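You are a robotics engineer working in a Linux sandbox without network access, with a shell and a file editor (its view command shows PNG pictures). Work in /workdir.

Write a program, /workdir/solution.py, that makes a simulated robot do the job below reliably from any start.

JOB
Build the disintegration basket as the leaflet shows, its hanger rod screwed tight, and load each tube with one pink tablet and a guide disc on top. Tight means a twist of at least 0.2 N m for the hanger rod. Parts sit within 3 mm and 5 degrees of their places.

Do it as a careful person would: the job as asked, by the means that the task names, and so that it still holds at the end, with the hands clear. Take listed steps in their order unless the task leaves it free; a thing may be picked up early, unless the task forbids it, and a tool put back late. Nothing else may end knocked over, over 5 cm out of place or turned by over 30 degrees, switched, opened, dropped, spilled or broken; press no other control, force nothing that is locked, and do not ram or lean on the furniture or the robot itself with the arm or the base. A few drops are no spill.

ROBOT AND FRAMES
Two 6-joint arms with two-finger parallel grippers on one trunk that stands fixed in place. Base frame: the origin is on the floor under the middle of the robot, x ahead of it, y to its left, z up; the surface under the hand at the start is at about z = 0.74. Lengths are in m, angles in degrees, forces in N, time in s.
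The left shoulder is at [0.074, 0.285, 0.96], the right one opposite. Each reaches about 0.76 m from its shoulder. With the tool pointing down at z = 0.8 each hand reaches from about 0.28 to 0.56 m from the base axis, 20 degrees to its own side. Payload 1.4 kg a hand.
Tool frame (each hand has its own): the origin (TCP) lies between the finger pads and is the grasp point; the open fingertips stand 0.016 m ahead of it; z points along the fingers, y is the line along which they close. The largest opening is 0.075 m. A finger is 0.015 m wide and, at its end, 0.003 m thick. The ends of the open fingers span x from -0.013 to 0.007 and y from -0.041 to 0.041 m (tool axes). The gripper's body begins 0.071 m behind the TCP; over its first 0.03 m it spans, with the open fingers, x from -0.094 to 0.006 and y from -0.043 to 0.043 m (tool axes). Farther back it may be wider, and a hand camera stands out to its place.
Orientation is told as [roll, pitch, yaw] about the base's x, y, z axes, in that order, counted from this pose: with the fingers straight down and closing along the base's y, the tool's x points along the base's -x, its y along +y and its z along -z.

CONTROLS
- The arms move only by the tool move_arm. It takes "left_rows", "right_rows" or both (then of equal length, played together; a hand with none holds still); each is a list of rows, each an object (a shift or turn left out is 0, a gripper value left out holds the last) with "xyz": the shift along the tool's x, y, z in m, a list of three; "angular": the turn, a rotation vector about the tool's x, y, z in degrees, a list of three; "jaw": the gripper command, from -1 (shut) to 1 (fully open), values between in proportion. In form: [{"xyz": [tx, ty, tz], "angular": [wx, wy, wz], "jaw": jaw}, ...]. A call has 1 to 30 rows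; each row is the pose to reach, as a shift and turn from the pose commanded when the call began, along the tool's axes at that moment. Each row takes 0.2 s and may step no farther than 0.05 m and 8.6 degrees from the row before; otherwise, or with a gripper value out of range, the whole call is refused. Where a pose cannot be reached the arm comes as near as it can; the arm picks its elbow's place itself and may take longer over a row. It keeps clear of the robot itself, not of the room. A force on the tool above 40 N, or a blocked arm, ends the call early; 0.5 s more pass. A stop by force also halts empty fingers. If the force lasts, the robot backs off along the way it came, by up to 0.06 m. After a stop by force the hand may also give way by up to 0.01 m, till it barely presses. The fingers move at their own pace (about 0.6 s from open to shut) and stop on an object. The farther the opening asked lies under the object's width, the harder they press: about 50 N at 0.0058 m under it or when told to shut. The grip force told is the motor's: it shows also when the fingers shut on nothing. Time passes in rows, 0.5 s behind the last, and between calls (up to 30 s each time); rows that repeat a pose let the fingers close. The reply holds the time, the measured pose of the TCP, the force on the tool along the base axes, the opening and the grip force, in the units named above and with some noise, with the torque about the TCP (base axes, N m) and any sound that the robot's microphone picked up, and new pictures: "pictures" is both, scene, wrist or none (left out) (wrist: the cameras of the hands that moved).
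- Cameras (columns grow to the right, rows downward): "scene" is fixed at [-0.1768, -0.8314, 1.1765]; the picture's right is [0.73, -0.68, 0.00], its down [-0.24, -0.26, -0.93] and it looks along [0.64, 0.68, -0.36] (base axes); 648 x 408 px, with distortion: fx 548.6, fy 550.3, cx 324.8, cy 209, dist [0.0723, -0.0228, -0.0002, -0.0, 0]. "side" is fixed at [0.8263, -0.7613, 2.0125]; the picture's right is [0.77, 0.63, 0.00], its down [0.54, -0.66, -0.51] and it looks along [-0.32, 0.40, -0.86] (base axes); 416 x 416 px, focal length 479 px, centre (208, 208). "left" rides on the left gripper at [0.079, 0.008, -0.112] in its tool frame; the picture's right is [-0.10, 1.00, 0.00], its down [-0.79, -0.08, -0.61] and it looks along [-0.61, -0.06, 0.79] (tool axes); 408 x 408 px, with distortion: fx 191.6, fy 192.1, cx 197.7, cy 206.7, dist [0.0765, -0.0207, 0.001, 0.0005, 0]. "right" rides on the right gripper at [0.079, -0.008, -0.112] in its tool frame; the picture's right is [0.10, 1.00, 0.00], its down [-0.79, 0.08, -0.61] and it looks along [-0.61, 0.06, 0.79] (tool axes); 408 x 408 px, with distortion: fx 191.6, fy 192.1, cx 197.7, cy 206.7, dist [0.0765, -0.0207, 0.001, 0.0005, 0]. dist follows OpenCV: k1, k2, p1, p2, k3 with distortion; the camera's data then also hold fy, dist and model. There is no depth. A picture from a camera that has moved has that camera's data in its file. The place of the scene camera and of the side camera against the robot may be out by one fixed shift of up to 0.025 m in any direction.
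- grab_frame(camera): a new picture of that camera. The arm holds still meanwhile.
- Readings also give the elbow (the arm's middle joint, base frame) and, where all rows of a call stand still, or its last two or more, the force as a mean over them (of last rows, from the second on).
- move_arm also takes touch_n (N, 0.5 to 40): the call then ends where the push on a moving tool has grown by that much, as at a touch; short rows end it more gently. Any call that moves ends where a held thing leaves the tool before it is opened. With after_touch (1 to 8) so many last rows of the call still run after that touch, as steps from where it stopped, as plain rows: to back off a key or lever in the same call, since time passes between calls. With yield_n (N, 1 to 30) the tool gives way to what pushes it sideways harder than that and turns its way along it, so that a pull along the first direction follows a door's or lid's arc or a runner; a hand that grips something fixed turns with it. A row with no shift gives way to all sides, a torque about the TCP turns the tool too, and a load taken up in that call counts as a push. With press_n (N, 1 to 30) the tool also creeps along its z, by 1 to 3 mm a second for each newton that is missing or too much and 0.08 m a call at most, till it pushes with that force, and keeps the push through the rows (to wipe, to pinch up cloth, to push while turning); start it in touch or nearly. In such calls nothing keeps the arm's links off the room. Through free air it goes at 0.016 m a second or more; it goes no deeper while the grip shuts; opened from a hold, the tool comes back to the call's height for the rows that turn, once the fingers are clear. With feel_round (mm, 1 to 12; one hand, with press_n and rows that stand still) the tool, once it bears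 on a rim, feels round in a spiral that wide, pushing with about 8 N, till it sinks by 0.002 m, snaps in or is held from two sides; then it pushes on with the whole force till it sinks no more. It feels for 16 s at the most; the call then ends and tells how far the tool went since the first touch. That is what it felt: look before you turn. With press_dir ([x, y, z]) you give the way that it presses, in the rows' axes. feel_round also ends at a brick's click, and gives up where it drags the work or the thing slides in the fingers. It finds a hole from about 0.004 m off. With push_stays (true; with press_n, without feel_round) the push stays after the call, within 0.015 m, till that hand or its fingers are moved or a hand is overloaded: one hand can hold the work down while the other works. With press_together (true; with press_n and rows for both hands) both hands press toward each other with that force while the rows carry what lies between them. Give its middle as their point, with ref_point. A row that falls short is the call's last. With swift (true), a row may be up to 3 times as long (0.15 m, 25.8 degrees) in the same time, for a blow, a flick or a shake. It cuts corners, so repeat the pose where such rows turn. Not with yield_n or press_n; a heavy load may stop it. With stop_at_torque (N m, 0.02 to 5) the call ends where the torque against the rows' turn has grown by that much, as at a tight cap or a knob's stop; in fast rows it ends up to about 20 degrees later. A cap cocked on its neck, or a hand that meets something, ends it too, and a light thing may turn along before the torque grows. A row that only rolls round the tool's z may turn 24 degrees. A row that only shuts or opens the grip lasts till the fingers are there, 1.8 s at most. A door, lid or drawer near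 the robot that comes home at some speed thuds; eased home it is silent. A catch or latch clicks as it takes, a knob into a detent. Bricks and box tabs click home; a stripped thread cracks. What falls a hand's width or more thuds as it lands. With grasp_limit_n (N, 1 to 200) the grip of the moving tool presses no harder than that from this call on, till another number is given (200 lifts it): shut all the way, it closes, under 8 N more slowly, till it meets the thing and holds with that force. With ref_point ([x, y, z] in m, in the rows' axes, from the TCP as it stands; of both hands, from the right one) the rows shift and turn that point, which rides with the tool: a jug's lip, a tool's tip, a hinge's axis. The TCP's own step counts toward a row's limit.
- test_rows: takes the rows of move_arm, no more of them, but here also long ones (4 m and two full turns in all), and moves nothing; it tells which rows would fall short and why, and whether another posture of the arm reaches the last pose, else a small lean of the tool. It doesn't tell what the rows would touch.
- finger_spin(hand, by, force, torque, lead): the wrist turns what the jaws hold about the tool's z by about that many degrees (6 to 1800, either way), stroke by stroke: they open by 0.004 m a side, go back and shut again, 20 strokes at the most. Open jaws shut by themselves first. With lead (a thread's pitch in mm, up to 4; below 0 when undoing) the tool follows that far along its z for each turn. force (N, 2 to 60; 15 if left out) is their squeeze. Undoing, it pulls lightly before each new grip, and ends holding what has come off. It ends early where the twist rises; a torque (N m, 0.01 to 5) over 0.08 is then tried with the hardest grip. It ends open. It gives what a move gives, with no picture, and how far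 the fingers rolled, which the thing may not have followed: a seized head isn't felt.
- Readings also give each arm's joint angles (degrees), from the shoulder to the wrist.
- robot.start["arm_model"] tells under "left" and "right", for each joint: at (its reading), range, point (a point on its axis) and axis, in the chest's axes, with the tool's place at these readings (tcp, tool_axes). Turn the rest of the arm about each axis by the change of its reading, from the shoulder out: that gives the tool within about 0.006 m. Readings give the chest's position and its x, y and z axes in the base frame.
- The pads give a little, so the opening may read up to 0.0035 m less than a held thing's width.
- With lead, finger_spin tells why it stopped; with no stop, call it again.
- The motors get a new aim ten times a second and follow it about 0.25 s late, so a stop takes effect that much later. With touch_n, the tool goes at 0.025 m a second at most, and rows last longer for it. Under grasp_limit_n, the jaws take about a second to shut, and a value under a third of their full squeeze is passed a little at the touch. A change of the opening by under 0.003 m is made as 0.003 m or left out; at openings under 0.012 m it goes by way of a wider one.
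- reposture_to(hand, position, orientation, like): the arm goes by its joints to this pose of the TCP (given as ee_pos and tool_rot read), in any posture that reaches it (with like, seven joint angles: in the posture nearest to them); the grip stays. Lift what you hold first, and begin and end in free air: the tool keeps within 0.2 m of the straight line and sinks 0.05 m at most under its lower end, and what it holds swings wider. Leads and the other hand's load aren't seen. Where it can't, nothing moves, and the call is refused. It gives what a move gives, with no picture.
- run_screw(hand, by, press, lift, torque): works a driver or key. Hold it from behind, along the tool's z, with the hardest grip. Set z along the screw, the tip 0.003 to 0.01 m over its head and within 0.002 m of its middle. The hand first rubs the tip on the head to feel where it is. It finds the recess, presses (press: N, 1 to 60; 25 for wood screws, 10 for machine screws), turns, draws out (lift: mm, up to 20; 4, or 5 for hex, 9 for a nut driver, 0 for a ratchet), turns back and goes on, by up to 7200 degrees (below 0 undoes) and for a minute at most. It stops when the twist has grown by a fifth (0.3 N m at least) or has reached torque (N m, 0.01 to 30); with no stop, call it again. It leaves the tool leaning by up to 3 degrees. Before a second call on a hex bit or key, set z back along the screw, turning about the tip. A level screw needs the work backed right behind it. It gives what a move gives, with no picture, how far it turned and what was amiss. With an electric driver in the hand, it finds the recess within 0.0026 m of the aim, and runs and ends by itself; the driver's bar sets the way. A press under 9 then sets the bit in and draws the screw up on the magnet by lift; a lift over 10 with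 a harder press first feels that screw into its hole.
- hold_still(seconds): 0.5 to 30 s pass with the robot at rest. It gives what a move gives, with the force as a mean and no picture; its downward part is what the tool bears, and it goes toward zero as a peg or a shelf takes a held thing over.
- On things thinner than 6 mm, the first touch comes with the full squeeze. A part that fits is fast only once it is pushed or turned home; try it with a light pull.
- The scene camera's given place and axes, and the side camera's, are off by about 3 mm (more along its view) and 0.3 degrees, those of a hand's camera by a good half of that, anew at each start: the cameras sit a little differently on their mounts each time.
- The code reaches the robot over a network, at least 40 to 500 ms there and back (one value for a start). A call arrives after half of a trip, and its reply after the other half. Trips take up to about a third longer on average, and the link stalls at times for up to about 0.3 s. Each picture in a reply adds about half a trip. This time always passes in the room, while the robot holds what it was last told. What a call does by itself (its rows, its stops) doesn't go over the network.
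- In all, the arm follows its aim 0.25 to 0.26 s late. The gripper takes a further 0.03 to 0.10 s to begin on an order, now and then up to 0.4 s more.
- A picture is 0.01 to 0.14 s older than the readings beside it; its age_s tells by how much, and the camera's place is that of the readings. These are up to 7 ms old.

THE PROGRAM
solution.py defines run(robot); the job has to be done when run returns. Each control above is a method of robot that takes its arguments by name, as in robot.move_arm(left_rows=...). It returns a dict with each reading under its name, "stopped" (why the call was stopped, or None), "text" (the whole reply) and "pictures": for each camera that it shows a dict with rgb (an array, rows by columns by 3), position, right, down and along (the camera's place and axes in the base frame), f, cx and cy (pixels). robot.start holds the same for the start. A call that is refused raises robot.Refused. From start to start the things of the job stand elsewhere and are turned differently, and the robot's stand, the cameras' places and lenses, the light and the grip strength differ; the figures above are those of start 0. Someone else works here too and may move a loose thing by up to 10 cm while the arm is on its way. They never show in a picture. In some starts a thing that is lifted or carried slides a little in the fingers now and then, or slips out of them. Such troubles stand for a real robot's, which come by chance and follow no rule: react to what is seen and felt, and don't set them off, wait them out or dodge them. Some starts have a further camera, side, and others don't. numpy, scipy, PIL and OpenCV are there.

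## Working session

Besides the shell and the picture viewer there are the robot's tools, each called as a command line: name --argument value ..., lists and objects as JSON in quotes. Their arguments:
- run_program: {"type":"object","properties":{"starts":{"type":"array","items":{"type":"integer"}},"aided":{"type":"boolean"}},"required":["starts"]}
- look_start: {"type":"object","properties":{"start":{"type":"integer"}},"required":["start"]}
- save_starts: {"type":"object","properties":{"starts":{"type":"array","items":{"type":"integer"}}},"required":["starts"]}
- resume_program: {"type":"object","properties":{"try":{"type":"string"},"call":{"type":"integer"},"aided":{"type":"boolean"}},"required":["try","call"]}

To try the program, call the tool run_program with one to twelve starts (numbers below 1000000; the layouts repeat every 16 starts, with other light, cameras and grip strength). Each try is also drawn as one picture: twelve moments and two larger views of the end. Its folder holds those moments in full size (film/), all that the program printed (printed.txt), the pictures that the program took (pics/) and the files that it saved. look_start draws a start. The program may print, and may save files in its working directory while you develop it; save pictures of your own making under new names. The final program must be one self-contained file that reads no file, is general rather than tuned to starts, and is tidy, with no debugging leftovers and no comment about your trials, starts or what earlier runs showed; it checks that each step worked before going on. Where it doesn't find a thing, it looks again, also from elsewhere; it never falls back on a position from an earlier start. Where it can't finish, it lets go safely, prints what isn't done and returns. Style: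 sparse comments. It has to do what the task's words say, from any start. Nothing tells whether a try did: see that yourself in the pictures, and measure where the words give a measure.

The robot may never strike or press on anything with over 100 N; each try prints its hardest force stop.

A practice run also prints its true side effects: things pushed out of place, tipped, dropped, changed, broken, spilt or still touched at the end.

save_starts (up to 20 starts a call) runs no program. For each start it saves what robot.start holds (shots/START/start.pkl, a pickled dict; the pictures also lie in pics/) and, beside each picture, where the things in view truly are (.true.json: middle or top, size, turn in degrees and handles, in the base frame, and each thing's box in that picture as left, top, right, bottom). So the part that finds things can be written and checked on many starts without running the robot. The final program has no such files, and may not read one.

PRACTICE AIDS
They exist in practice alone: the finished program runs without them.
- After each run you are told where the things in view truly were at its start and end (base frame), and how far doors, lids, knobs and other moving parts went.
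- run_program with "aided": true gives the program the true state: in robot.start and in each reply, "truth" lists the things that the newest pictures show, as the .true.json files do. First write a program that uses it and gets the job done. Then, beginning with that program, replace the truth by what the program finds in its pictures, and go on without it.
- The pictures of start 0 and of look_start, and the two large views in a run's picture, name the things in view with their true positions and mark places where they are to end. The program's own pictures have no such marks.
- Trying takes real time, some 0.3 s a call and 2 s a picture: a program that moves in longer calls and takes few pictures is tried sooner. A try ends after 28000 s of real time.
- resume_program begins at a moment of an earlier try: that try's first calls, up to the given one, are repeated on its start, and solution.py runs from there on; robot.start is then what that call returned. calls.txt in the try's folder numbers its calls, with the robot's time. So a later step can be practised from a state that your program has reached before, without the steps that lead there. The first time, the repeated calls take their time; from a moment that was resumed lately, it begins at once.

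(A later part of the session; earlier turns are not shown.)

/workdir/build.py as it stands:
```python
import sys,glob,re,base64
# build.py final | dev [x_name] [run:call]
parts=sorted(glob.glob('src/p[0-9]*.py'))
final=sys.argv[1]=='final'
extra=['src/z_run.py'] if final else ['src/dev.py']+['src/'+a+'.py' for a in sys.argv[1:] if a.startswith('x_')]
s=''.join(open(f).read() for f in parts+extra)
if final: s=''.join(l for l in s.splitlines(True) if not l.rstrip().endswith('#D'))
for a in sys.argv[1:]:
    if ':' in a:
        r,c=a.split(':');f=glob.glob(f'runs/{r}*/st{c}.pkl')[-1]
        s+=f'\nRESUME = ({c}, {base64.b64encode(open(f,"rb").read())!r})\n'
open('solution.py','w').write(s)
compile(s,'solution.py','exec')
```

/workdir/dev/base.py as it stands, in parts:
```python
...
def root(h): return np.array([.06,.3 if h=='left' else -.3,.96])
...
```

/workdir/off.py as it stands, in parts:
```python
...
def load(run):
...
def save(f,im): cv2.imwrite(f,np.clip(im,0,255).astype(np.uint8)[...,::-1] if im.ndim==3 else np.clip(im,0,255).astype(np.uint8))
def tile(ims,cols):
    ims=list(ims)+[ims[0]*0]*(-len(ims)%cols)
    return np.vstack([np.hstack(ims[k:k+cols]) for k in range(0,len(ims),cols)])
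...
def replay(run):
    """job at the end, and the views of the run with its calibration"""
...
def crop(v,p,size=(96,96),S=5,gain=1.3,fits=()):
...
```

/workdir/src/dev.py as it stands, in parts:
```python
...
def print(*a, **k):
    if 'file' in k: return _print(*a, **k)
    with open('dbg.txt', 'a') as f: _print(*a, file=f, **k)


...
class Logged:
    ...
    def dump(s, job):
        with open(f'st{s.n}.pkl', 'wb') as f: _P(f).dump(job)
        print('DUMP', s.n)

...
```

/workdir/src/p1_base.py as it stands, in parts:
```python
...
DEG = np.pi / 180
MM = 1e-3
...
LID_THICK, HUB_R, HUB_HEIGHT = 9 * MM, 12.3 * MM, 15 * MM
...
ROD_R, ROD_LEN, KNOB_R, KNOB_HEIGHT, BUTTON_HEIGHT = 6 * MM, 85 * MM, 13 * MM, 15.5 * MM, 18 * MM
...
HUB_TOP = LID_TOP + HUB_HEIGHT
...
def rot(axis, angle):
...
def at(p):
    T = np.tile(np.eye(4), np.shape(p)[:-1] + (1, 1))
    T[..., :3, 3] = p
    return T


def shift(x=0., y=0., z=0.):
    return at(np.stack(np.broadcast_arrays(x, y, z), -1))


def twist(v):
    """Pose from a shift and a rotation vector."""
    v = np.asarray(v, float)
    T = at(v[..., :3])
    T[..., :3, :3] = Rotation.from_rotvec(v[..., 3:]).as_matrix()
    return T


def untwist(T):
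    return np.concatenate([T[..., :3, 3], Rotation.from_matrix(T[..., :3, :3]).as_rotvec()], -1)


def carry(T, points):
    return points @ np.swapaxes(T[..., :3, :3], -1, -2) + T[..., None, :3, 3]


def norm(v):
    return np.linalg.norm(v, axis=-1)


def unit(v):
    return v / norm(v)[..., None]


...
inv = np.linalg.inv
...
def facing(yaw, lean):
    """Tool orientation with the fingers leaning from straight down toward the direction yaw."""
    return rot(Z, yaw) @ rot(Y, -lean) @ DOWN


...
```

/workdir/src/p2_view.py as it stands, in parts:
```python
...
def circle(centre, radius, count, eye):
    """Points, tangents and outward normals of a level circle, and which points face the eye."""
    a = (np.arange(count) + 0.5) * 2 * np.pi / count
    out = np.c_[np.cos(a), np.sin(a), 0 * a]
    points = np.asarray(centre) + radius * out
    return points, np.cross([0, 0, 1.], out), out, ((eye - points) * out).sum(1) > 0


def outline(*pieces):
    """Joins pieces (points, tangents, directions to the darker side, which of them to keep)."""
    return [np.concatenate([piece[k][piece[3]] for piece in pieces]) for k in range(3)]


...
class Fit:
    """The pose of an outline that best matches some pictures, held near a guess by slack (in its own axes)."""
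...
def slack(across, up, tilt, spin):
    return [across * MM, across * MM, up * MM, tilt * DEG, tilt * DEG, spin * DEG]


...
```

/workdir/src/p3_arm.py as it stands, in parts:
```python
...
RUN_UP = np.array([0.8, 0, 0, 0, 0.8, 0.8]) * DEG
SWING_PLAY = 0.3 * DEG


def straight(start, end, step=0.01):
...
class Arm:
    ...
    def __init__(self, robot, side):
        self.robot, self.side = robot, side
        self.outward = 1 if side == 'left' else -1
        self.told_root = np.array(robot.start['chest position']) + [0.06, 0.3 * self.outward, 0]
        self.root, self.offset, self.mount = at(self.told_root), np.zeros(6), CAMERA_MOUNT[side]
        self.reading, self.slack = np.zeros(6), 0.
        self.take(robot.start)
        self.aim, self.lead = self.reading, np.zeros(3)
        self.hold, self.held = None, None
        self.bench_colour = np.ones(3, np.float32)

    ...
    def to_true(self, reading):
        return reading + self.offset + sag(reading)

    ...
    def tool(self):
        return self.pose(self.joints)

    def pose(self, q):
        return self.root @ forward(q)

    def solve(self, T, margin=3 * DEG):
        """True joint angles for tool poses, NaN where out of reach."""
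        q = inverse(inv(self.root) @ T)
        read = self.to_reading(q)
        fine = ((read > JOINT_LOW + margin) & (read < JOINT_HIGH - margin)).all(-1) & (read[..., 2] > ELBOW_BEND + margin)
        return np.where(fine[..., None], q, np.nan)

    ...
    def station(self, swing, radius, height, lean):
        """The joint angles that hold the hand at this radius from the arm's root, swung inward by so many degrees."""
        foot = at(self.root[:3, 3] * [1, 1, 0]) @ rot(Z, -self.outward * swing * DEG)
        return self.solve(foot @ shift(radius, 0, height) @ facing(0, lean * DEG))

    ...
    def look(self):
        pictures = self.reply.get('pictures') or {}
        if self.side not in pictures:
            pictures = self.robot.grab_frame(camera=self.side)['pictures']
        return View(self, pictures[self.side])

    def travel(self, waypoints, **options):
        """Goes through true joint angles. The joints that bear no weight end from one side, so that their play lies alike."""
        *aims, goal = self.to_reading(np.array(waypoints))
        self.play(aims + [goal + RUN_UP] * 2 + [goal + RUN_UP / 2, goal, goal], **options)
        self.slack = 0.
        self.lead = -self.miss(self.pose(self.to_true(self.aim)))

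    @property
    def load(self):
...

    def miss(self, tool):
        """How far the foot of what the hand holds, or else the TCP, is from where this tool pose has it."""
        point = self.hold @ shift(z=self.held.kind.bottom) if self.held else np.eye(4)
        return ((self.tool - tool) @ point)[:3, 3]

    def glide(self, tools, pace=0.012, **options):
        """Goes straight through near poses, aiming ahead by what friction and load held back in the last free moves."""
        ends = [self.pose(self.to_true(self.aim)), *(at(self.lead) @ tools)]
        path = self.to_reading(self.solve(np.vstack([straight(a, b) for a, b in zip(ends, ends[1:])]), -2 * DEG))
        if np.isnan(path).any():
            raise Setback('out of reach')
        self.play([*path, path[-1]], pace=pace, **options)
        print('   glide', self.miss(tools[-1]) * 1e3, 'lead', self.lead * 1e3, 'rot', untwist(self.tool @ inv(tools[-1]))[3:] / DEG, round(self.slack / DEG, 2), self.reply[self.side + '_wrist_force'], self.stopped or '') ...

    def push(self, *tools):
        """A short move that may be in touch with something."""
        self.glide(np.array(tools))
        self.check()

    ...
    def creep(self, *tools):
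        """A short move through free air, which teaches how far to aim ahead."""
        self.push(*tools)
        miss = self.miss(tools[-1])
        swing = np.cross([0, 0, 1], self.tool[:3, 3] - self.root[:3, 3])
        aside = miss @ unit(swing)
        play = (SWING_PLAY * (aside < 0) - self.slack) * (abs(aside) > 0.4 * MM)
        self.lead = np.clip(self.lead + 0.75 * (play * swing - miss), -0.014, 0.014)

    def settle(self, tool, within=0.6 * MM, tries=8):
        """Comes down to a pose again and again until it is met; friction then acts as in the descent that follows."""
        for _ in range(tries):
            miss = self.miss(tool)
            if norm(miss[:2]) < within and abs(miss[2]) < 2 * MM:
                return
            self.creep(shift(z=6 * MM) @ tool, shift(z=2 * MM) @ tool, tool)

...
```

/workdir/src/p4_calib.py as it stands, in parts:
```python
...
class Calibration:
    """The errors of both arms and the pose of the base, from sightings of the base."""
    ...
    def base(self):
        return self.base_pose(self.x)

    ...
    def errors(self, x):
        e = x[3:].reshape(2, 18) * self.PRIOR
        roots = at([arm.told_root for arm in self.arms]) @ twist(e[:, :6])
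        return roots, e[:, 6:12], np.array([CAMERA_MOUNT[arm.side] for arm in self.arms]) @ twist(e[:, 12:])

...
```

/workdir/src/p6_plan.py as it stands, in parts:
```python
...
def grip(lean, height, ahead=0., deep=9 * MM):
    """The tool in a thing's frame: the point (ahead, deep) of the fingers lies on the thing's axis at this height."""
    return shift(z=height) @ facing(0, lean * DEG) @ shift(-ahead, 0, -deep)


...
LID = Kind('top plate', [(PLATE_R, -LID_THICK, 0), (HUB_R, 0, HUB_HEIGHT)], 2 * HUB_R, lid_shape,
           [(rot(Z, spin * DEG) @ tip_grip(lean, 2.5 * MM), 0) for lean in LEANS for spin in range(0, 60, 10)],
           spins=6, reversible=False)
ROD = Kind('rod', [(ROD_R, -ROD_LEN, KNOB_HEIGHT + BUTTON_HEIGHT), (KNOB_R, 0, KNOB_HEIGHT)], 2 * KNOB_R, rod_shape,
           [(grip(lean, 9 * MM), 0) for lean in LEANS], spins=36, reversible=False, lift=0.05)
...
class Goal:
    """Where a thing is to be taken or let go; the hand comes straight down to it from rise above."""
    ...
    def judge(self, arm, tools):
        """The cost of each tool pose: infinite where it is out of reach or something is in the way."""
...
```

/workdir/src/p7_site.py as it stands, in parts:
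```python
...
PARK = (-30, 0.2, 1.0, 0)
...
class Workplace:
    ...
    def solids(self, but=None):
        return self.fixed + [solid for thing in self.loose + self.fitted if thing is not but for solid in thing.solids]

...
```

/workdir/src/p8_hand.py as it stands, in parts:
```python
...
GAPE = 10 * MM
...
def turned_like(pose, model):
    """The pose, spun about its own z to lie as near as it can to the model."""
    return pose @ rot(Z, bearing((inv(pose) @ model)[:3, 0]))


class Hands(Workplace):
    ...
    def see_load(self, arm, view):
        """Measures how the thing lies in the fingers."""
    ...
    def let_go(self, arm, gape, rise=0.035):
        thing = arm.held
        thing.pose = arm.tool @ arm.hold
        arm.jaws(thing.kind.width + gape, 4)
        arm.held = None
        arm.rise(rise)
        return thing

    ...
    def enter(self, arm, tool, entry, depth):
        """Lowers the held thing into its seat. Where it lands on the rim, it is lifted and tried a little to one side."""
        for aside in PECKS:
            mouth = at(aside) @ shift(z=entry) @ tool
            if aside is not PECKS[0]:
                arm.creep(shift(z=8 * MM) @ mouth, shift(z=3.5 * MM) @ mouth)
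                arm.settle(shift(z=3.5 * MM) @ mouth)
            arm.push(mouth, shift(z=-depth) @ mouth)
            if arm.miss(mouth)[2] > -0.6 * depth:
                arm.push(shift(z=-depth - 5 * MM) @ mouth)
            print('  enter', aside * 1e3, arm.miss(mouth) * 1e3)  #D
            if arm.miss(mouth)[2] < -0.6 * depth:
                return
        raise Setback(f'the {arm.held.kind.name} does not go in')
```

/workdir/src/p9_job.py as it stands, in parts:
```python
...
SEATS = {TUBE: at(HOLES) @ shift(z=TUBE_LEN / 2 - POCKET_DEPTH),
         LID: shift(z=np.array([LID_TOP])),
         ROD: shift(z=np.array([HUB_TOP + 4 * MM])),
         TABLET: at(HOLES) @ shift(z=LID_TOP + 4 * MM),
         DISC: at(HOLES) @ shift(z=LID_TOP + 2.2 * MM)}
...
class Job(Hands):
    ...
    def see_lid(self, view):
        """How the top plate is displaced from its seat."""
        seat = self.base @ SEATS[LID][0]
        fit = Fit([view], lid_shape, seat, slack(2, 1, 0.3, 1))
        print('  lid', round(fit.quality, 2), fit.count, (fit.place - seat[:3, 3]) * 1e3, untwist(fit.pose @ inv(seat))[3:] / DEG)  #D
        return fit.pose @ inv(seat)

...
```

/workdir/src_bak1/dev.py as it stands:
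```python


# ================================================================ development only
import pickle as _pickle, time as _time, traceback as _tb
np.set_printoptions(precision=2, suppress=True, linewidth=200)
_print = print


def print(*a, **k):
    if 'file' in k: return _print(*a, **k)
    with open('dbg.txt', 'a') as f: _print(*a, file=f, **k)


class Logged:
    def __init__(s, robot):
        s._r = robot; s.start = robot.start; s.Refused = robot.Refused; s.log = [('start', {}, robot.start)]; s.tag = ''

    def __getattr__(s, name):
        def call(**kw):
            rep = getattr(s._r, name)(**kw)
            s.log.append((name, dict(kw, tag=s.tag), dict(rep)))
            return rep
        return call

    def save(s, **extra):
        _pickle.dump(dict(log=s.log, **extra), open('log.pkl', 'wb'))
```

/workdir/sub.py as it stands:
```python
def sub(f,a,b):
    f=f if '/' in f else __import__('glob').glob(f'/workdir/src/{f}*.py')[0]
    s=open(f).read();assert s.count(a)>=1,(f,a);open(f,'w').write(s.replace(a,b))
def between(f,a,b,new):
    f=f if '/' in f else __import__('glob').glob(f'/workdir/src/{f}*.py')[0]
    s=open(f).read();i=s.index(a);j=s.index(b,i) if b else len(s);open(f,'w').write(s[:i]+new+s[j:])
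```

```bash
cd /workdir; grep -v glide runs/015_start33/dbg.txt | cut -c1-170 | sed -n '28,400p' | head -60; echo ...; sed -n '/^TOP PLATE/,$p' runs/015_start33/dbg.txt | cut -c1-150; cat > t23.py <<'E'
exec(open('off.py').read())
job,V,d=replay('015')
rod=job.arms[0].held or job.arms[1].held
ims=[]
for v in V[-6:]:
    ims.append(crop(v,carry(v.tool,np.array([[0.02,0,.03]]))[0],(160,240),3))
save('v/a.png',tile(ims,3))
E
python3 t23.py
```

```text
  go left 2 -0.0013 [386. 141. 913.] [ -9.  14. 112.  46.  53.  85.]
calibration 18 [1.7 0.9 0.8 1.6 1.  1.3 1.3 1.4 1.5 1.7 1.5 1.4 1.4 2.2 2.4 0.6 1.3 1.7] [ 0.44 -0.01 -0.  ] [array([ 0.46, -0.24,  0.12,  3.11,  1.1 ,  0.24]), array([-0
tubes [(np.float64(0.69), 631, 297, 778), (np.float64(0.64), 589, -61, 777), (np.float64(0.61), 514, 390, 778), (np.float64(0.5), 268, 33, 778), (np.float64(0.46), 494, 1
discs [(np.float64(0.98), 411, -306, 757), (np.float64(0.96), 391, -216, 757), (np.float64(0.96), 401, -261, 757), (np.float64(0.95), 381, -171, 757), (np.float64(0.92), 
lid [(np.float64(0.89), 309, 172, 749), (np.float64(0.22), 449, -11, 749)]
holder [(np.float64(0.82), 602, -217, 759), (np.float64(0.29), 174, -113, 759), (np.float64(0.27), 802, -254, 760)]
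tablets [(np.float64(0.96), 334, -319, 748), (np.float64(0.96), 519, -242, 743), (np.float64(0.95), 258, -331, 742), (np.float64(0.95), 364, -252, 748), (np.float64(0.89)
DUMP 31
TUBE 5 [420.98 115.26 778.83] ('left', np.float64(3.2), True, np.float64(35.00461452139991), np.float64(35.0)) call 31
  go left 2 -0.0011 [416. 118. 848.] [-27.  14. 124.   7.   2.   2.]
  sight tube 0.59 53 [ 1.53 -0.64 -1.6 ]
  sight tube 0.62 112 [ 0.18 -0.3  -0.19]
  width 0.0248 21.2
  go left 2 -0.0022 [466.   8. 925.] [-36.  28.  86.  31.   3.   4.]
  load 0.53 39 [0.61 0.01 0.48] [ 0.27 -0.03 -0.19]
  base 0.99 176 [0.07 0.45 0.7 ] [0.05 0.05 0.03]
  load 0.46 31 [ 0.61 -0.04 -0.51] [ 0.02  0.41 -0.02]
  base 0.92 227 [-0.21 -0.13  0.28] [ 0.01  0.08 -0.07]
  load 0.46 31 [-0.18 -0.12 -0.05] [ 0.18 -0.52 -0.13]
  base 0.92 227 [-0.18 -0.18  0.06] [-0.    0.14 -0.11]
  enter [0. 0. 0.] [ 1.76  0.03 -8.5 ]
DUMP 60
TUBE 4 [268.17  33.12 778.87] ('right', np.float64(4.1), True, np.float64(34.88849581922982), np.float64(35.0)) call 60
  go left 2 -0.0019 [ 240.  400. 1000.] [ 30.  -5. 105.  81.   0.   0.]
  go right 2 -0.002 [266.  29. 848.] [ 57.  14. 125.   6.  -2.  -3.]
  sight tube 0.61 59 [ 0.72  1.49 -1.15]
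  sight tube 0.66 122 [-0.19 -0.13  0.29]
  width 0.0248 21.6
  go right 3 -0.002 [469. -30. 923.] [ 27.  36.  73.  48. -27. -46.]
  load 0.63 38 [-0.97 -0.29  0.28] [ 0.19 -0.44 -0.14]
  base 0.94 182 [-0.11 -0.12  0.25] [-0.    0.08  0.08]
  load 0.51 35 [-0.03 -0.17  0.66] [ 0.1   0.6  -0.08]
  base 0.9 209 [-0.28 -0.26  0.28] [ 0.12  0.2  -0.03]
  enter [0. 0. 0.] [ 1.27  1.73 -8.15]
DUMP 88
TUBE 0 [514.49 390.08 778.82] ('left', np.float64(3.2), True, np.float64(35.0969763170584), np.float64(35.0)) call 88
  go right 2 -0.002 [ 227. -400. 1000.] [-30.  -6. 106.  80.   0.   0.]
  go left 2 -0.002 [509. 389. 848.] [ 11.  25. 109.  11.   1.   1.]
  sight tube 0.61 59 [ 1.8   0.14 -0.75]
  sight tube 0.62 119 [ 0.27 -0.04 -0.03]
  width 0.0248 21.0
  go left 3 -0.002 [438.  23. 923.] [-37.  21.  96.  28.  -4.  -6.]
  load 0.49 35 [ 1.19 -0.15  0.32] [ 0.23  0.29 -0.16]
  base 0.94 176 [0.24 0.47 0.29] [-0.03  0.14 -0.07]
  load 0.67 49 [ 0.43 -0.14 -0.5 ] [-0.22  0.23  0.14]
  base 0.89 176 [0.45 0.04 0.15] [ 0.    0.07 -0.09]
  load 0.54 37 [ 0.37 -0.08 -0.63] [-0.07 -0.37  0.05]
  base 0.88 174 [0.26 0.08 0.33] [-0.   0.1 -0.2]
  enter [0. 0. 0.] [ 1.14 -0.5  -5.97]
DUMP 122
TUBE 1 [589.47 -61.23 778.83] ('right', np.float64(3.4), True, np.float64(35.111523058144705), np.float64(35.0)) call 122
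  go left 2 -0.0017 [ 240.  400. 1000.] [ 30.  -5. 105.  81.   0.   0.]
  go right 2 -0.002 [585. -63. 848.] [25. 54. 61. 30.  2.  4.]
  sight tube 0.55 53 [ 0.04 -0.13 -2.1 ]
  sight tube 0.58 110 [ 0.28  0.28 -0.28]
  width 0.0248 20.4
  go right 4 -0.002 [412.   3. 926.] [42. 23. 94. 28.  6. 10.]
  load 0.48 35 [-0.32  0.18 -0.28] [-0.05  0.14  0.04]
  base 0.9 133 [ 0.04 -0.14  0.21] [-0.1   0.17 -0.02]
  load 0.43 32 [ 0.62 -0.19  0.02] [ 0.19  1.24 -0.14]
...
TOP PLATE 0 [308.82 172.12 749.34] ('left', np.float64(3.1), True, np.float64(29.555862886867207), np.float64(29.99999999999999)) call 200
  go left 3 -0.002 [307. 173. 804.] [-27.  -0. 151.  -0.   2.   2.]
  sight top plate 0.93 185 [ 0.65  0.03 -0.3 ]
   glide [-0.02 -1.29  2.83] lead [-0.18  0.86  1.43] rot [-0.   -0.17 -0.13] 0.3 [0.4, -1.1, 0.3] 
   glide [-0.81 -0.29  1.28] lead [-0.17  1.82 -0.68] rot [ 0.   -0.15 -0.13] 0.3 [-1.1, -0.6, 1.0] 
   glide [-0.37 -0.37  0.24] lead [ 0.44  2.04 -1.65] rot [ 0.01 -0.14 -0.08] 0.25 [-0.3, -0.5, 1.0] 
   glide [ 0.89 -0.19 -0.47] lead [ 0.8   2.48 -1.83] rot [-0.   -0.13 -0.13] 0.3 [0.5, -0.6, 1.3] 
   glide [ 0.19  0.63 -0.38] lead [ 0.14  2.63 -1.48] rot [ 0.07 -0.17 -0.08] 0.3 [0.0, -0.9, 1.8] 
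  sight top plate 0.85 307 [ 0.34 -0.69 -0.87]
  width 0.0248 22.6
   glide [-5.16  3.46 -4.55] lead [ 0.14  2.63 -1.48] rot [ 0.38  0.5  -0.05] 0.3 [0.1, -0.3, -1.7] 
  go left 3 -0.0019 [440.  -8. 887.] [-39.  32.  86.  32.   1.   1.]
  load 0.79 128 [ 1.    0.16 -0.54] [-0.08  0.07 -0.05]
  base 0.7 71 [0.6  0.08 0.75] [ 0.04  0.21 -0.03]
   glide [-0.5  -0.99  0.4 ] lead [-0.78 -2.93 -0.45] rot [0.15 0.09 0.18] 0.0 [0.6, 0.2, 0.2] 
   glide [-0.88 -0.69  0.98] lead [ 0.82 -0.71 -0.75] rot [0.08 0.01 0.13] 0.15 [0.1, 0.1, 0.3] 
   glide [-0.63 -0.55 -0.22] lead [ 2.09  0.54 -1.49] rot [0.21 0.04 0.05] 0.18 [0.6, 0.0, 3.6] 
   glide [0.6  0.44 0.08] lead [ 3.07  1.56 -1.32] rot [ 0.13 -0.03  0.13] 0.3 [0.2, 0.2, 0.0] 
   glide [ 1.11 -0.02  0.45] lead [ 1.41 -0.24 -1.38] rot [ 0.07 -0.11  0.1 ] 0.13 [0.7, 0.4, 0.2] 
   glide [ 0.47  0.25 -0.6 ] lead [ 0.07 -0.84 -1.72] rot [0.14 0.1  0.17] 0.0 [0.5, -0.7, 0.6] 
  load 0.77 125 [ 0.07  0.01 -0.13] [ 0.02  0.1  -0.04]
  base 0.72 73 [0.49 0.08 0.31] [-0.02  0.16 -0.05]
   glide [-0.12  0.12  1.16] lead [-0.3  -1.05 -1.27] rot [0.12 0.09 0.22] 0.0 [-0.1, 1.0, 0.4] 
  enter [0. 0. 0.] [-0.12  0.12 -3.34]
   glide [ 0.16 -0.09  1.65] lead [-0.3  -1.05 -1.27] rot [0.12 0.09 0.22] 0.0 [0.0, -0.1, 0.6] 
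   glide [-0.63  0.01 -6.02] lead [-0.3  -1.05 -1.27] rot [ 0.31  0.38 -0.05] 0.05 [0.1, -0.8, -2.2] 
  lid 0.88 174 [ 0.76 -0.2   0.17] [0.03 0.02 0.42]
DUMP 222
ROD 0 [ 601.64 -216.89  830.  ] ('right', np.float64(3.6), True, np.float64(29.99999999999999), np.float64(29.99999999999999)) call 222
  go left 2 -0.0014 [ 240.  400. 1000.] [ 30.  -5. 105.  81.   0.   0.]
  go right 2 -0.0011 [ 597. -218.  897.] [ 8. 48. 58. 44. -1. -1.]
  sight rod 0.37 53 [ 1.3  -0.15 -1.09]
   glide [ 2.01 -1.1   3.49] lead [ 1.12 -2.88 -1.23] rot [-0.18 -0.4  -0.44] 0.0 [0.3, 0.7, 1.2] 
   glide [ 0.8  -1.43  0.08] lead [-0.71  0.09 -3.85] rot [-0.18 -0.4  -0.56] 0.22 [1.5, -1.2, 1.9] 
   glide [ 0.08 -1.52  0.97] lead [-1.4   1.74 -3.91] rot [-0.18 -0.4  -0.52] 0.28 [-1.2, 0.4, 1.3] 
   glide [-0.39 -1.24 -1.53] lead [-1.48  3.04 -4.64] rot [-0.18 -0.39 -0.54] 0.3 [1.1, -0.4, 0.3] 
   glide [-0.78  0.85 -0.13] lead [-1.19  3.98 -3.49] rot [-0.12 -0.28 -0.49] 0.3 [-1.1, -0.9, 0.2] 
   glide [0.03 1.1  1.45] lead [-0.28  1.2  -3.4 ] rot [-0.08 -0.47 -0.37] 0.18 [0.0, -0.9, 0.4] 
   glide [0.01 1.12 0.74] lead [-0.1  -0.89 -4.49] rot [-0.08 -0.47 -0.33] 0.04 [0.0, 0.4, 1.1] 
  sight rod 0.5 147 [ 2.06  0.01 -0.11]
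  width 0.0251 22.5
   glide [-0.49  0.76 -7.13] lead [-0.1  -0.89 -4.49] rot [ 0.16  0.09 -0.  ] 0.01 [-3.5, -0.7, -2.0] 
   glide [-1.3   0.5  -6.41] lead [ 0.28 -1.54  0.86] rot [ 0.16  0.49 -0.05] 0.0 [-1.8, 0.4, -1.8] 
   glide [-1.93  0.27 -4.2 ] lead [ 1.25 -1.91  5.67] rot [ 0.05  0.98 -0.05] 0.0 [0.0, 0.4, -2.3] 
   glide [-6.24 -1.47 -2.94] lead [ 2.7  -2.12  8.82] rot [-0.07  1.97 -0.11] 0.0 [-1.3, -0.1, -1.4] 
   glide [1.42 0.32 6.38] lead [ 7.06  1.11 11.02] rot [-0.16  1.19 -0.04] 0.08 [-15.5, -2.7, -3.0] 
  go right 3 -0.002 [440. -13. 977.] [36. 29. 72. 49. -2. -3.]
  load 0.83 104 [-1.35 -0.2   0.12] [ 0.34  1.17 -0.21]
  lid 0.81 167 [ 0.92 -0.35  0.26] [-0.12  0.02  0.28]
   glide [-0.17 -2.45  1.33] lead [7.05 1.58 8.93] rot [-1.13  1.58 -0.22] 0.0 [-1.4, -0.1, -3.6] 
   glide [3.63 0.17 5.5 ] lead [6.05 4.94 7.93] rot [-0.67  0.94 -0.29] 0.23 [1.3, 0.0, 0.8] 
   glide [ 0.72 -1.56 -3.08] lead [3.07 5.17 3.8 ] rot [-1.    1.44 -0.21] 0.3 [3.5, 1.3, 0.6] 
   glide [0.58 0.39 0.21] lead [2.53 6.34 6.11] rot [-0.87  1.29 -0.21] 0.3 [2.1, 1.0, -0.8] 
   glide [-0.53  1.26 -0.5 ] lead [2.09 6.05 5.95] rot [-0.94  1.36 -0.21] 0.3 [7.0, 5.1, 0.8] 
   glide [-1.49  1.1  -0.59] lead [3.63 3.58 6.33] rot [-0.94  1.49 -0.06] 0.0 [1.7, 1.1, -0.3] 
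   glide [-1.39  0.81 -0.09] lead [4.75 2.75 6.77] rot [-0.94  1.49 -0.06] 0.0 [1.5, 1.3, -0.8] 
   glide [ 0.96 -0.05  1.91] lead [5.79 2.14 6.84] rot [-0.87  1.29 -0.11] 0.0 [0.1, 1.3, -0.9] 
   glide [-0.27 -1.3  -2.18] lead [3.94 3.71 5.41] rot [-1.07  1.51 -0.26] 0.25 [0.2, -0.7, -0.9] 
   glide [ 0.57 -0.45  0.51] lead [3.95 4.96 7.04] rot [-0.94  1.36 -0.16] 0.25 [1.5, 0.5, 0.3] 
   glide [ 0.45 -0.52  0.72] lead [3.32 5.57 6.65] rot [-0.94  1.36 -0.21] 0.3 [2.2, 2.5, 0.7] 
  load 0.79 100 [-0.29 -0.04  0.35] [-0.13  0.44  0.08]
  lid 0.78 160 [ 0.93 -0.92 -0.07] [-0.16  0.02  0.22]
DUMP 252
DUMP 252
```

View /workdir/v/a.png

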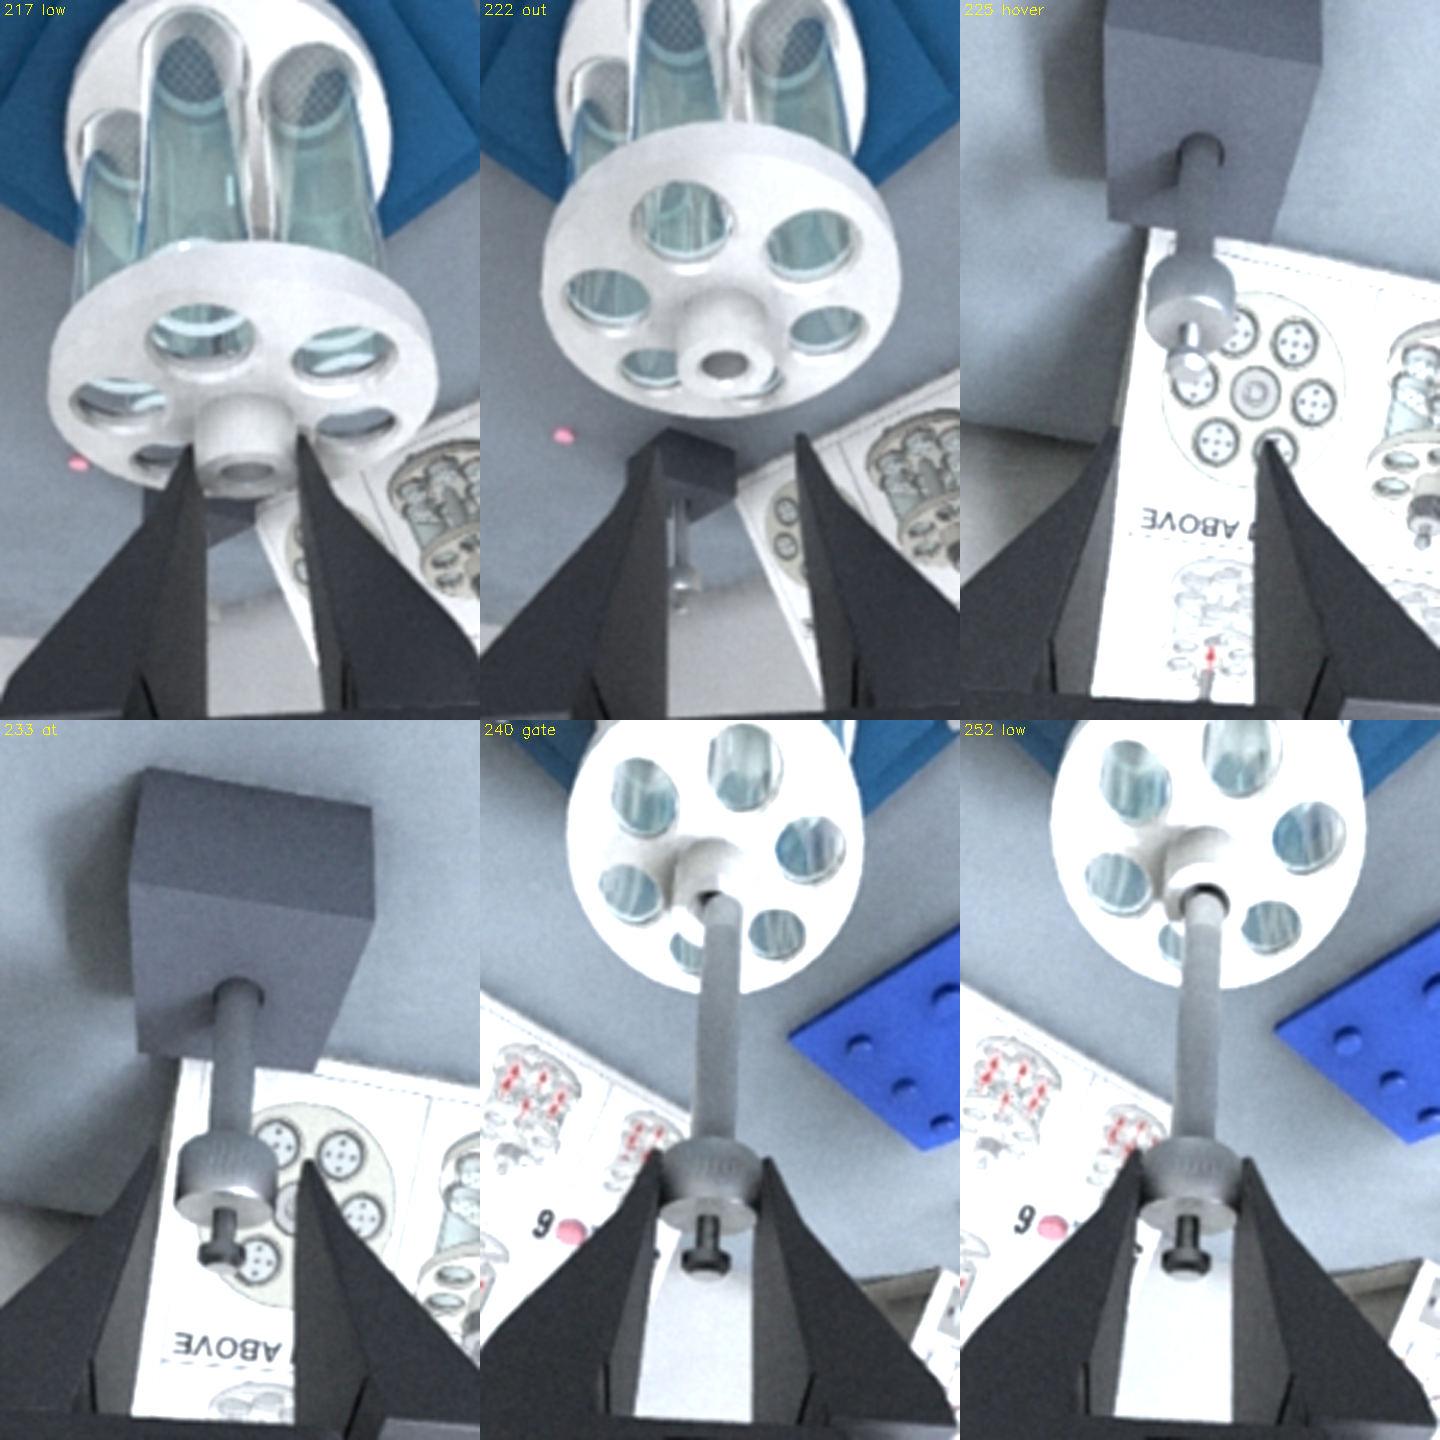

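```bash
cd /workdir; cat > t23.py <<'E'
exec(open('off.py').read())
job,V,d=replay('015')
arm=job.arms[1]
ims=[]
for v in V[-2:]:
    T=v.tool@arm.hold
    f=Fit([v],rod_shape,T,slack(1,1,1,.01));print(f.quality,untwist(inv(T)@f.pose)*1e3)
    L=Fit([v],lid_shape,job.base@SEATS[LID][0],slack(2,1,.3,1))
    hub=lambda e:{'g':outline(*[circle((0,0,HUB_HEIGHT),r,24,e)[:3]+(np.ones(24,bool),) for r in (HUB_R,.0063)])}
    ims.append(crop(v,carry(T,np.array([[0,0,-.025]]))[0],(80,160),8,1.,[(rod_shape,f.pose),(hub,L.pose)]))
    print(untwist(inv(L.pose)@f.pose@shift(z=-ROD_LEN))*1e3)
v=V[-3];T=v.tool@arm.hold
ims.append(crop(v,carry(T,np.array([[0,0,-.025]]))[0],(80,160),8,1.4,[(rod_shape,T)]))
save('v/a.png',tile(ims,3))
E
python3 t23.py
```

```text
0.8412698412698413 [ 0.35  0.12 -0.22 -2.42 -1.92 -0.  ]
[ -7.89  -2.48  25.13 -29.07  50.8  514.66]
0.7936507936507936 [ 0.19  0.02 -0.08  0.01  1.39  0.  ]
[ -0.24  -0.73  19.19 -10.31  35.32 519.96]
```

View /workdir/v/a.png

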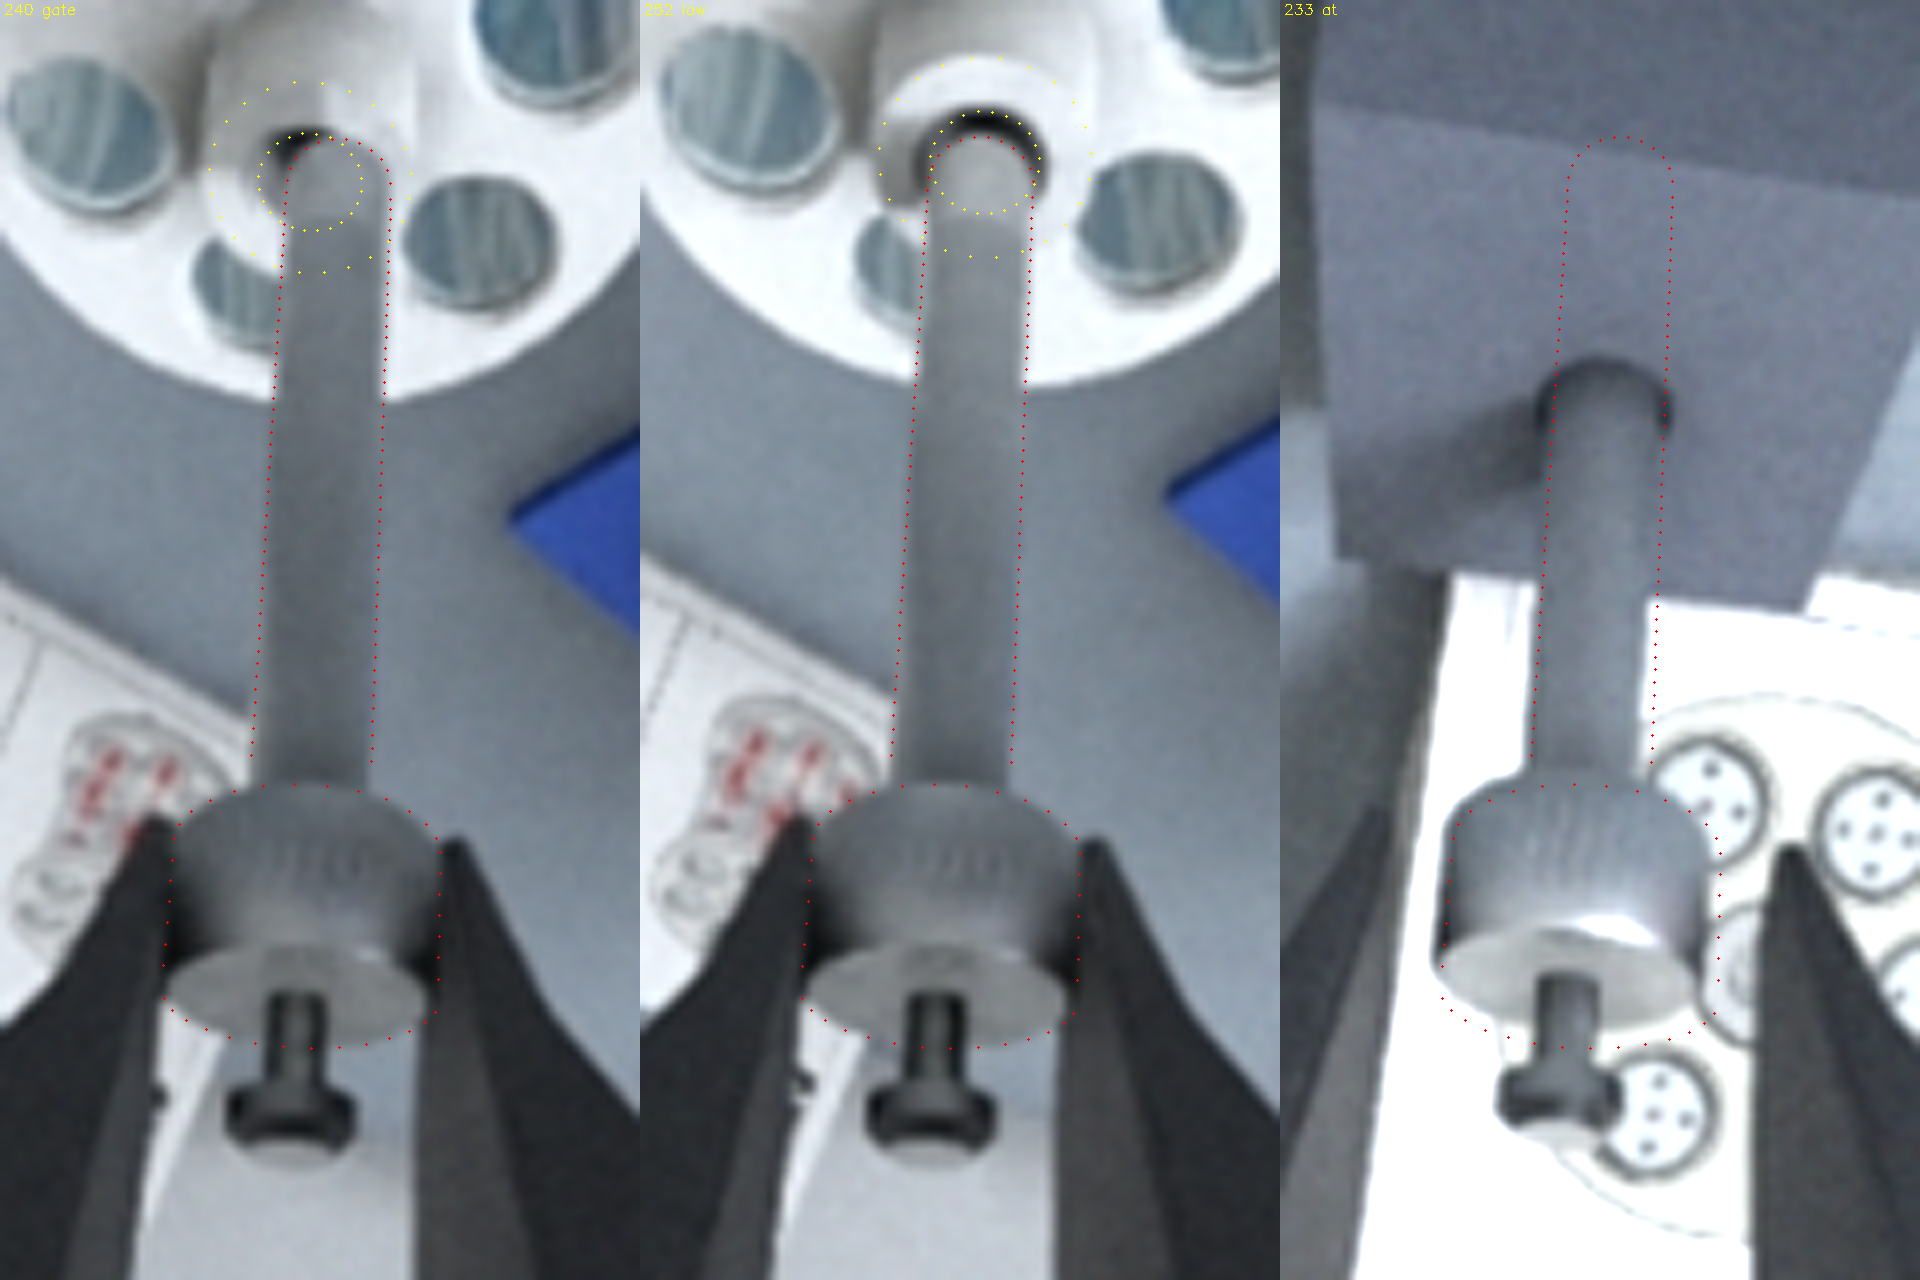

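```bash
cd /workdir; cat > t24.py <<'E'
exec(open('off.py').read())
cal=_pickle.load(open('v/cal16.pkl','rb'))
arms,V,d=load('00[67]_start16')
for k in range(16):
    C=Calibration(arms);C.x=cal[k]['x']
    for arm,*e in zip(arms,*C.errors(C.x)): arm.root,arm.offset,arm.mount=e
    P=at(C.base[:3,3])@shift(z=HUB_TOP)
    G=Goal(ROD,P,LID.solids(C.base@SEATS[LID][0]),.03,.01)
    yaws=np.arange(-150,150,3)*DEG;out=[]
    for arm in arms:
        r=norm((P[:3,3]-arm.root[:3,3])[:2]);row=[]
        for lean in range(0,60,10):
            c=G.judge(arm,P@rot(Z,yaws)@grip(lean,10*MM))
            row.append(((c<8).sum()*3,(c<np.inf).sum()*3))
        out.append(f'{arm.side[0]} r={r:.2f} '+' '.join(f'{a}/{b}' for a,b in row))
    print(k,' | '.join(out))
E
python3 t24.py
```

```text
0 l r=0.64 0/0 0/0 0/0 0/0 0/0 78/78 | r r=0.52 0/0 0/0 132/135 153/153 159/159 159/159
1 l r=0.49 57/57 192/192 177/177 174/174 171/171 165/165 | r r=0.48 60/60 189/189 177/177 174/174 171/171 165/165
2 l r=0.50 15/15 54/54 156/156 162/162 162/162 162/162 | r r=0.49 36/36 144/144 168/168 168/168 168/168 162/162
3 l r=0.52 0/0 0/0 117/120 147/147 153/153 153/156 | r r=0.44 231/231 225/225 222/222 204/204 189/189 177/177
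4 l r=0.44 240/240 231/231 222/222 198/198 186/186 177/177 | r r=0.71 0/0 0/0 0/0 0/0 0/0 0/0
5 l r=0.60 0/0 0/0 0/0 0/0 84/84 108/111 | r r=0.55 0/0 0/0 0/0 108/108 132/132 138/138
6 l r=0.52 0/0 0/0 126/126 147/147 153/153 153/153 | r r=0.55 0/0 0/0 0/0 108/108 132/132 138/138
7 l r=0.49 21/21 111/111 159/159 162/162 162/162 162/162 | r r=0.62 0/0 0/0 0/0 0/0 57/60 96/99
8 l r=0.57 0/0 0/0 0/0 81/84 117/117 129/132 | r r=0.49 51/51 162/162 174/174 168/168 168/168 168/168
9 l r=0.60 0/0 0/0 0/0 0/0 84/90 111/114 | r r=0.47 132/132 231/231 207/207 189/189 183/183 171/171
10 l r=0.49 36/36 141/141 165/165 168/168 165/165 165/165 | r r=0.50 15/15 87/87 159/159 162/162 162/162 159/159
11 l r=0.58 0/0 0/0 0/0 51/51 105/105 123/123 | r r=0.49 60/60 174/174 174/174 174/174 168/168 168/168
12 l r=0.56 0/0 0/0 0/0 96/96 123/126 132/138 | r r=0.43 240/240 231/231 225/225 204/204 189/189 177/177
13 l r=0.54 0/0 0/0 42/45 120/123 138/138 144/144 | r r=0.63 0/0 0/0 0/0 0/0 42/45 90/90
14 l r=0.46 153/153 231/231 210/210 192/192 180/180 174/174 | r r=0.51 3/3 0/0 141/141 156/156 159/159 159/159
15 l r=0.65 0/0 0/0 0/0 0/0 0/0 72/75 | r r=0.60 0/0 0/0 0/0 0/0 90/90 114/114
```

```bash
cd /workdir; python3 - <<'E'
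from sub import *
sub('p3',"self.aim, self.lead = self.reading, np.zeros(3)","self.aim, self.lead = self.reading, np.zeros(6)")
between('p3',"    def miss(","    def glide(",'''    def foot(self, tool):
        """The foot of what the hand holds, or else the TCP, for a tool pose."""
        return (tool @ self.hold @ shift(z=self.held.kind.bottom) if self.held else tool)[..., :3, 3]

    def miss(self, tool):
        """How far the foot is shifted, and the hand turned, from where this tool pose has them."""
        return np.r_[self.foot(self.tool) - self.foot(tool), untwist(self.tool @ inv(tool))[3:]]

''')
sub('p3',"ends = [self.pose(self.to_true(self.aim)), *(at(self.lead) @ tools)]","feet = self.foot(tools)\n        ends = [self.pose(self.to_true(self.aim)), *(at(feet) @ twist(self.lead) @ at(-feet) @ tools)]")
sub('p3',"print('   glide', self.miss(tools[-1]) * 1e3, 'lead', self.lead * 1e3, 'rot', untwist(self.tool @ inv(tools[-1]))[3:] / DEG,","print('   glide', self.miss(tools[-1]) / ([MM] * 3 + [DEG] * 3), 'lead', self.lead / ([MM] * 3 + [DEG] * 3),")
sub('p3',"""        aside = miss @ unit(swing)
""","""        aside = miss[:3] @ unit(swing)
""")
sub('p3',"""        self.lead = np.clip(self.lead + 0.75 * (play * swing - miss), -0.014, 0.014)
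""","""        step = np.r_[play * swing - miss[:3], -miss[3:] * (norm(miss[3:]) > 0.7 * DEG)]
        self.lead = np.clip(self.lead + 0.75 * step, -MOST_LEAD, MOST_LEAD)
""")
sub('p3',"SWING_PLAY = 0.3 * DEG\n","SWING_PLAY = 0.3 * DEG\nMOST_LEAD = np.repeat([16 * MM, 4 * DEG], 3)\n")
sub('p3',"""        self.lead = -self.miss(self.pose(self.to_true(self.aim)))
""","""        self.lead = -self.miss(self.pose(self.to_true(self.aim)))
        self.lead[3:] *= norm(self.lead[3:]) > 0.7 * DEG
""")
sub('p8',"print('  enter', aside * 1e3, arm.miss(mouth) * 1e3)","print('  enter', aside * 1e3, arm.miss(mouth)[:3] * 1e3)")
E
cat > src/x_4.py <<'E'


def main(job):
    left, arm = job.arms
    robot = job.robot
    for a in job.arms: a.lead = np.r_[a.lead, 0, 0, 0]
    robot.tag = 'side'
    foot = arm.foot(arm.tool)
    for yaw in (-60, -35):
        T = at(foot + [0, 0, .075]) @ rot(Z, yaw * DEG) @ shift(x=-.13) @ facing(0, 65 * DEG)
        q = left.solve(T); print(q / DEG)
        left.travel([left.station(-10, .25, 1., 30), q], look=True)
    left.travel([left.station(-10, .25, 1., 30), left.station(*PARK)])
    robot.tag = 'low'
    view = arm.look()
    job.see_load(arm, view)
    seat = job.see_lid(view) @ job.base @ shift(z=HUB_TOP)
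    rod = turned_like(seat, arm.tool @ arm.hold)
    tool = rod @ inv(arm.hold)
    mouth = shift(z=ROD_LEN) @ tool
    over = shift(z=3.5 * MM) @ mouth
    for k in range(2): arm.creep(shift(z=6 * MM) @ over, shift(z=2 * MM) @ over, over)
    arm.settle(over)
    arm.look()
    job.enter(arm, tool, ROD_LEN, 8 * MM)
    robot.tag = 'in'
    arm.look()
    for h in (65, 50, 35, 25, 18, 14, 10, 6, 2, -2):
        arm.push(shift(z=h * MM) @ tool)
        print(h, (inv(seat) @ arm.tool @ arm.hold)[:3, 3] * 1e3)
    arm.look()
    robot.dump(job)
    thing = job.let_go(arm, GAPE, 0.01)
    robot.tag = 'out'
    v = arm.look()
    f = Fit([v], rod_shape, thing.pose, slack(2, 3, 1, .01)); print('rod', f.quality, untwist(inv(job.see_lid(v) @ job.base @ shift(z=HUB_TOP)) @ f.pose) * 1e3)
    job.fitted.append(thing)
E
python3 build.py dev x_4 015:252
```

```text
(no output)
```

resume_program --try "015_start33" --call 252 --aided true

```text
start 33: the program ran to its end; ended at 559 s after 23 calls; force stops 0; side effects: none; picture: runs/016_start33/film.png
truly, at the start (base frame, m): basket tube middle [0.637, 0.297, 0.779], turned 123.0 degrees; pink test tablet middle [0.325, 0.004, 0.743], turned 130.0 degrees; guide disc middle [0.389, -0.171, 0.759], turned -77.0 degrees; basket tube middle [0.428, 0.116, 0.779], turned 140.0 degrees; pink test tablet middle [0.528, -0.242, 0.743], turned 159.0 degrees; guide disc middle [0.399, -0.216, 0.759], turned -77.0 degrees; basket tube middle [0.596, -0.061, 0.779], turned 158.0 degrees; pink test tablet middle [0.503, -0.126, 0.743], turned 41.0 degrees; guide disc middle [0.41, -0.261, 0.759], turned -77.0 degrees; basket tube middle [0.52, 0.389, 0.779], turned 62.0 degrees; pink test tablet middle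 [0.373, -0.252, 0.749], turned -6.0 degrees; guide disc middle [0.42, -0.306, 0.759], turned -77.0 degrees; basket tube middle [0.276, 0.033, 0.779], turned -45.0 degrees; pink test tablet middle [0.266, -0.331, 0.743], turned -142.0 degrees; guide disc middle [0.43, -0.351, 0.759], turned -77.0 degrees; basket tube middle [0.5, 0.103, 0.779], turned -65.0 degrees
truly, at the end (base frame, m): basket tube middle [0.424, -0.026, 0.799], turned 63.0 degrees; pink test tablet middle [0.325, 0.004, 0.743], turned 130.0 degrees; guide disc middle [0.389, -0.171, 0.759], turned -77.0 degrees; basket tube middle [0.477, 0.005, 0.799], turned 130.0 degrees; pink test tablet middle [0.528, -0.242, 0.743], turned 159.0 degrees; guide disc middle [0.399, -0.216, 0.759], turned -77.0 degrees; basket tube middle [0.424, 0.005, 0.799], turned 168.0 degrees; pink test tablet middle [0.503, -0.126, 0.743], turned 41.0 degrees; guide disc middle [0.41, -0.261, 0.759], turned -77.0 degrees; basket tube middle [0.45, 0.021, 0.799], turned 21.0 degrees; pink test tablet middle [0.373, -0.252, 0.749], turned -6.0 degrees; guide disc middle [0.42, -0.306, 0.759], turned -77.0 degrees; basket tube middle [0.477, -0.026, 0.799], turned -25.0 degrees; guide disc middle [0.43, -0.351, 0.759], turned -77.0 degrees; basket tube middle [0.451, -0.041, 0.799], turned -65.0 degrees; pink test tablet middle [0.343, -0.318, 0.749], turned 15.0 degrees
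```

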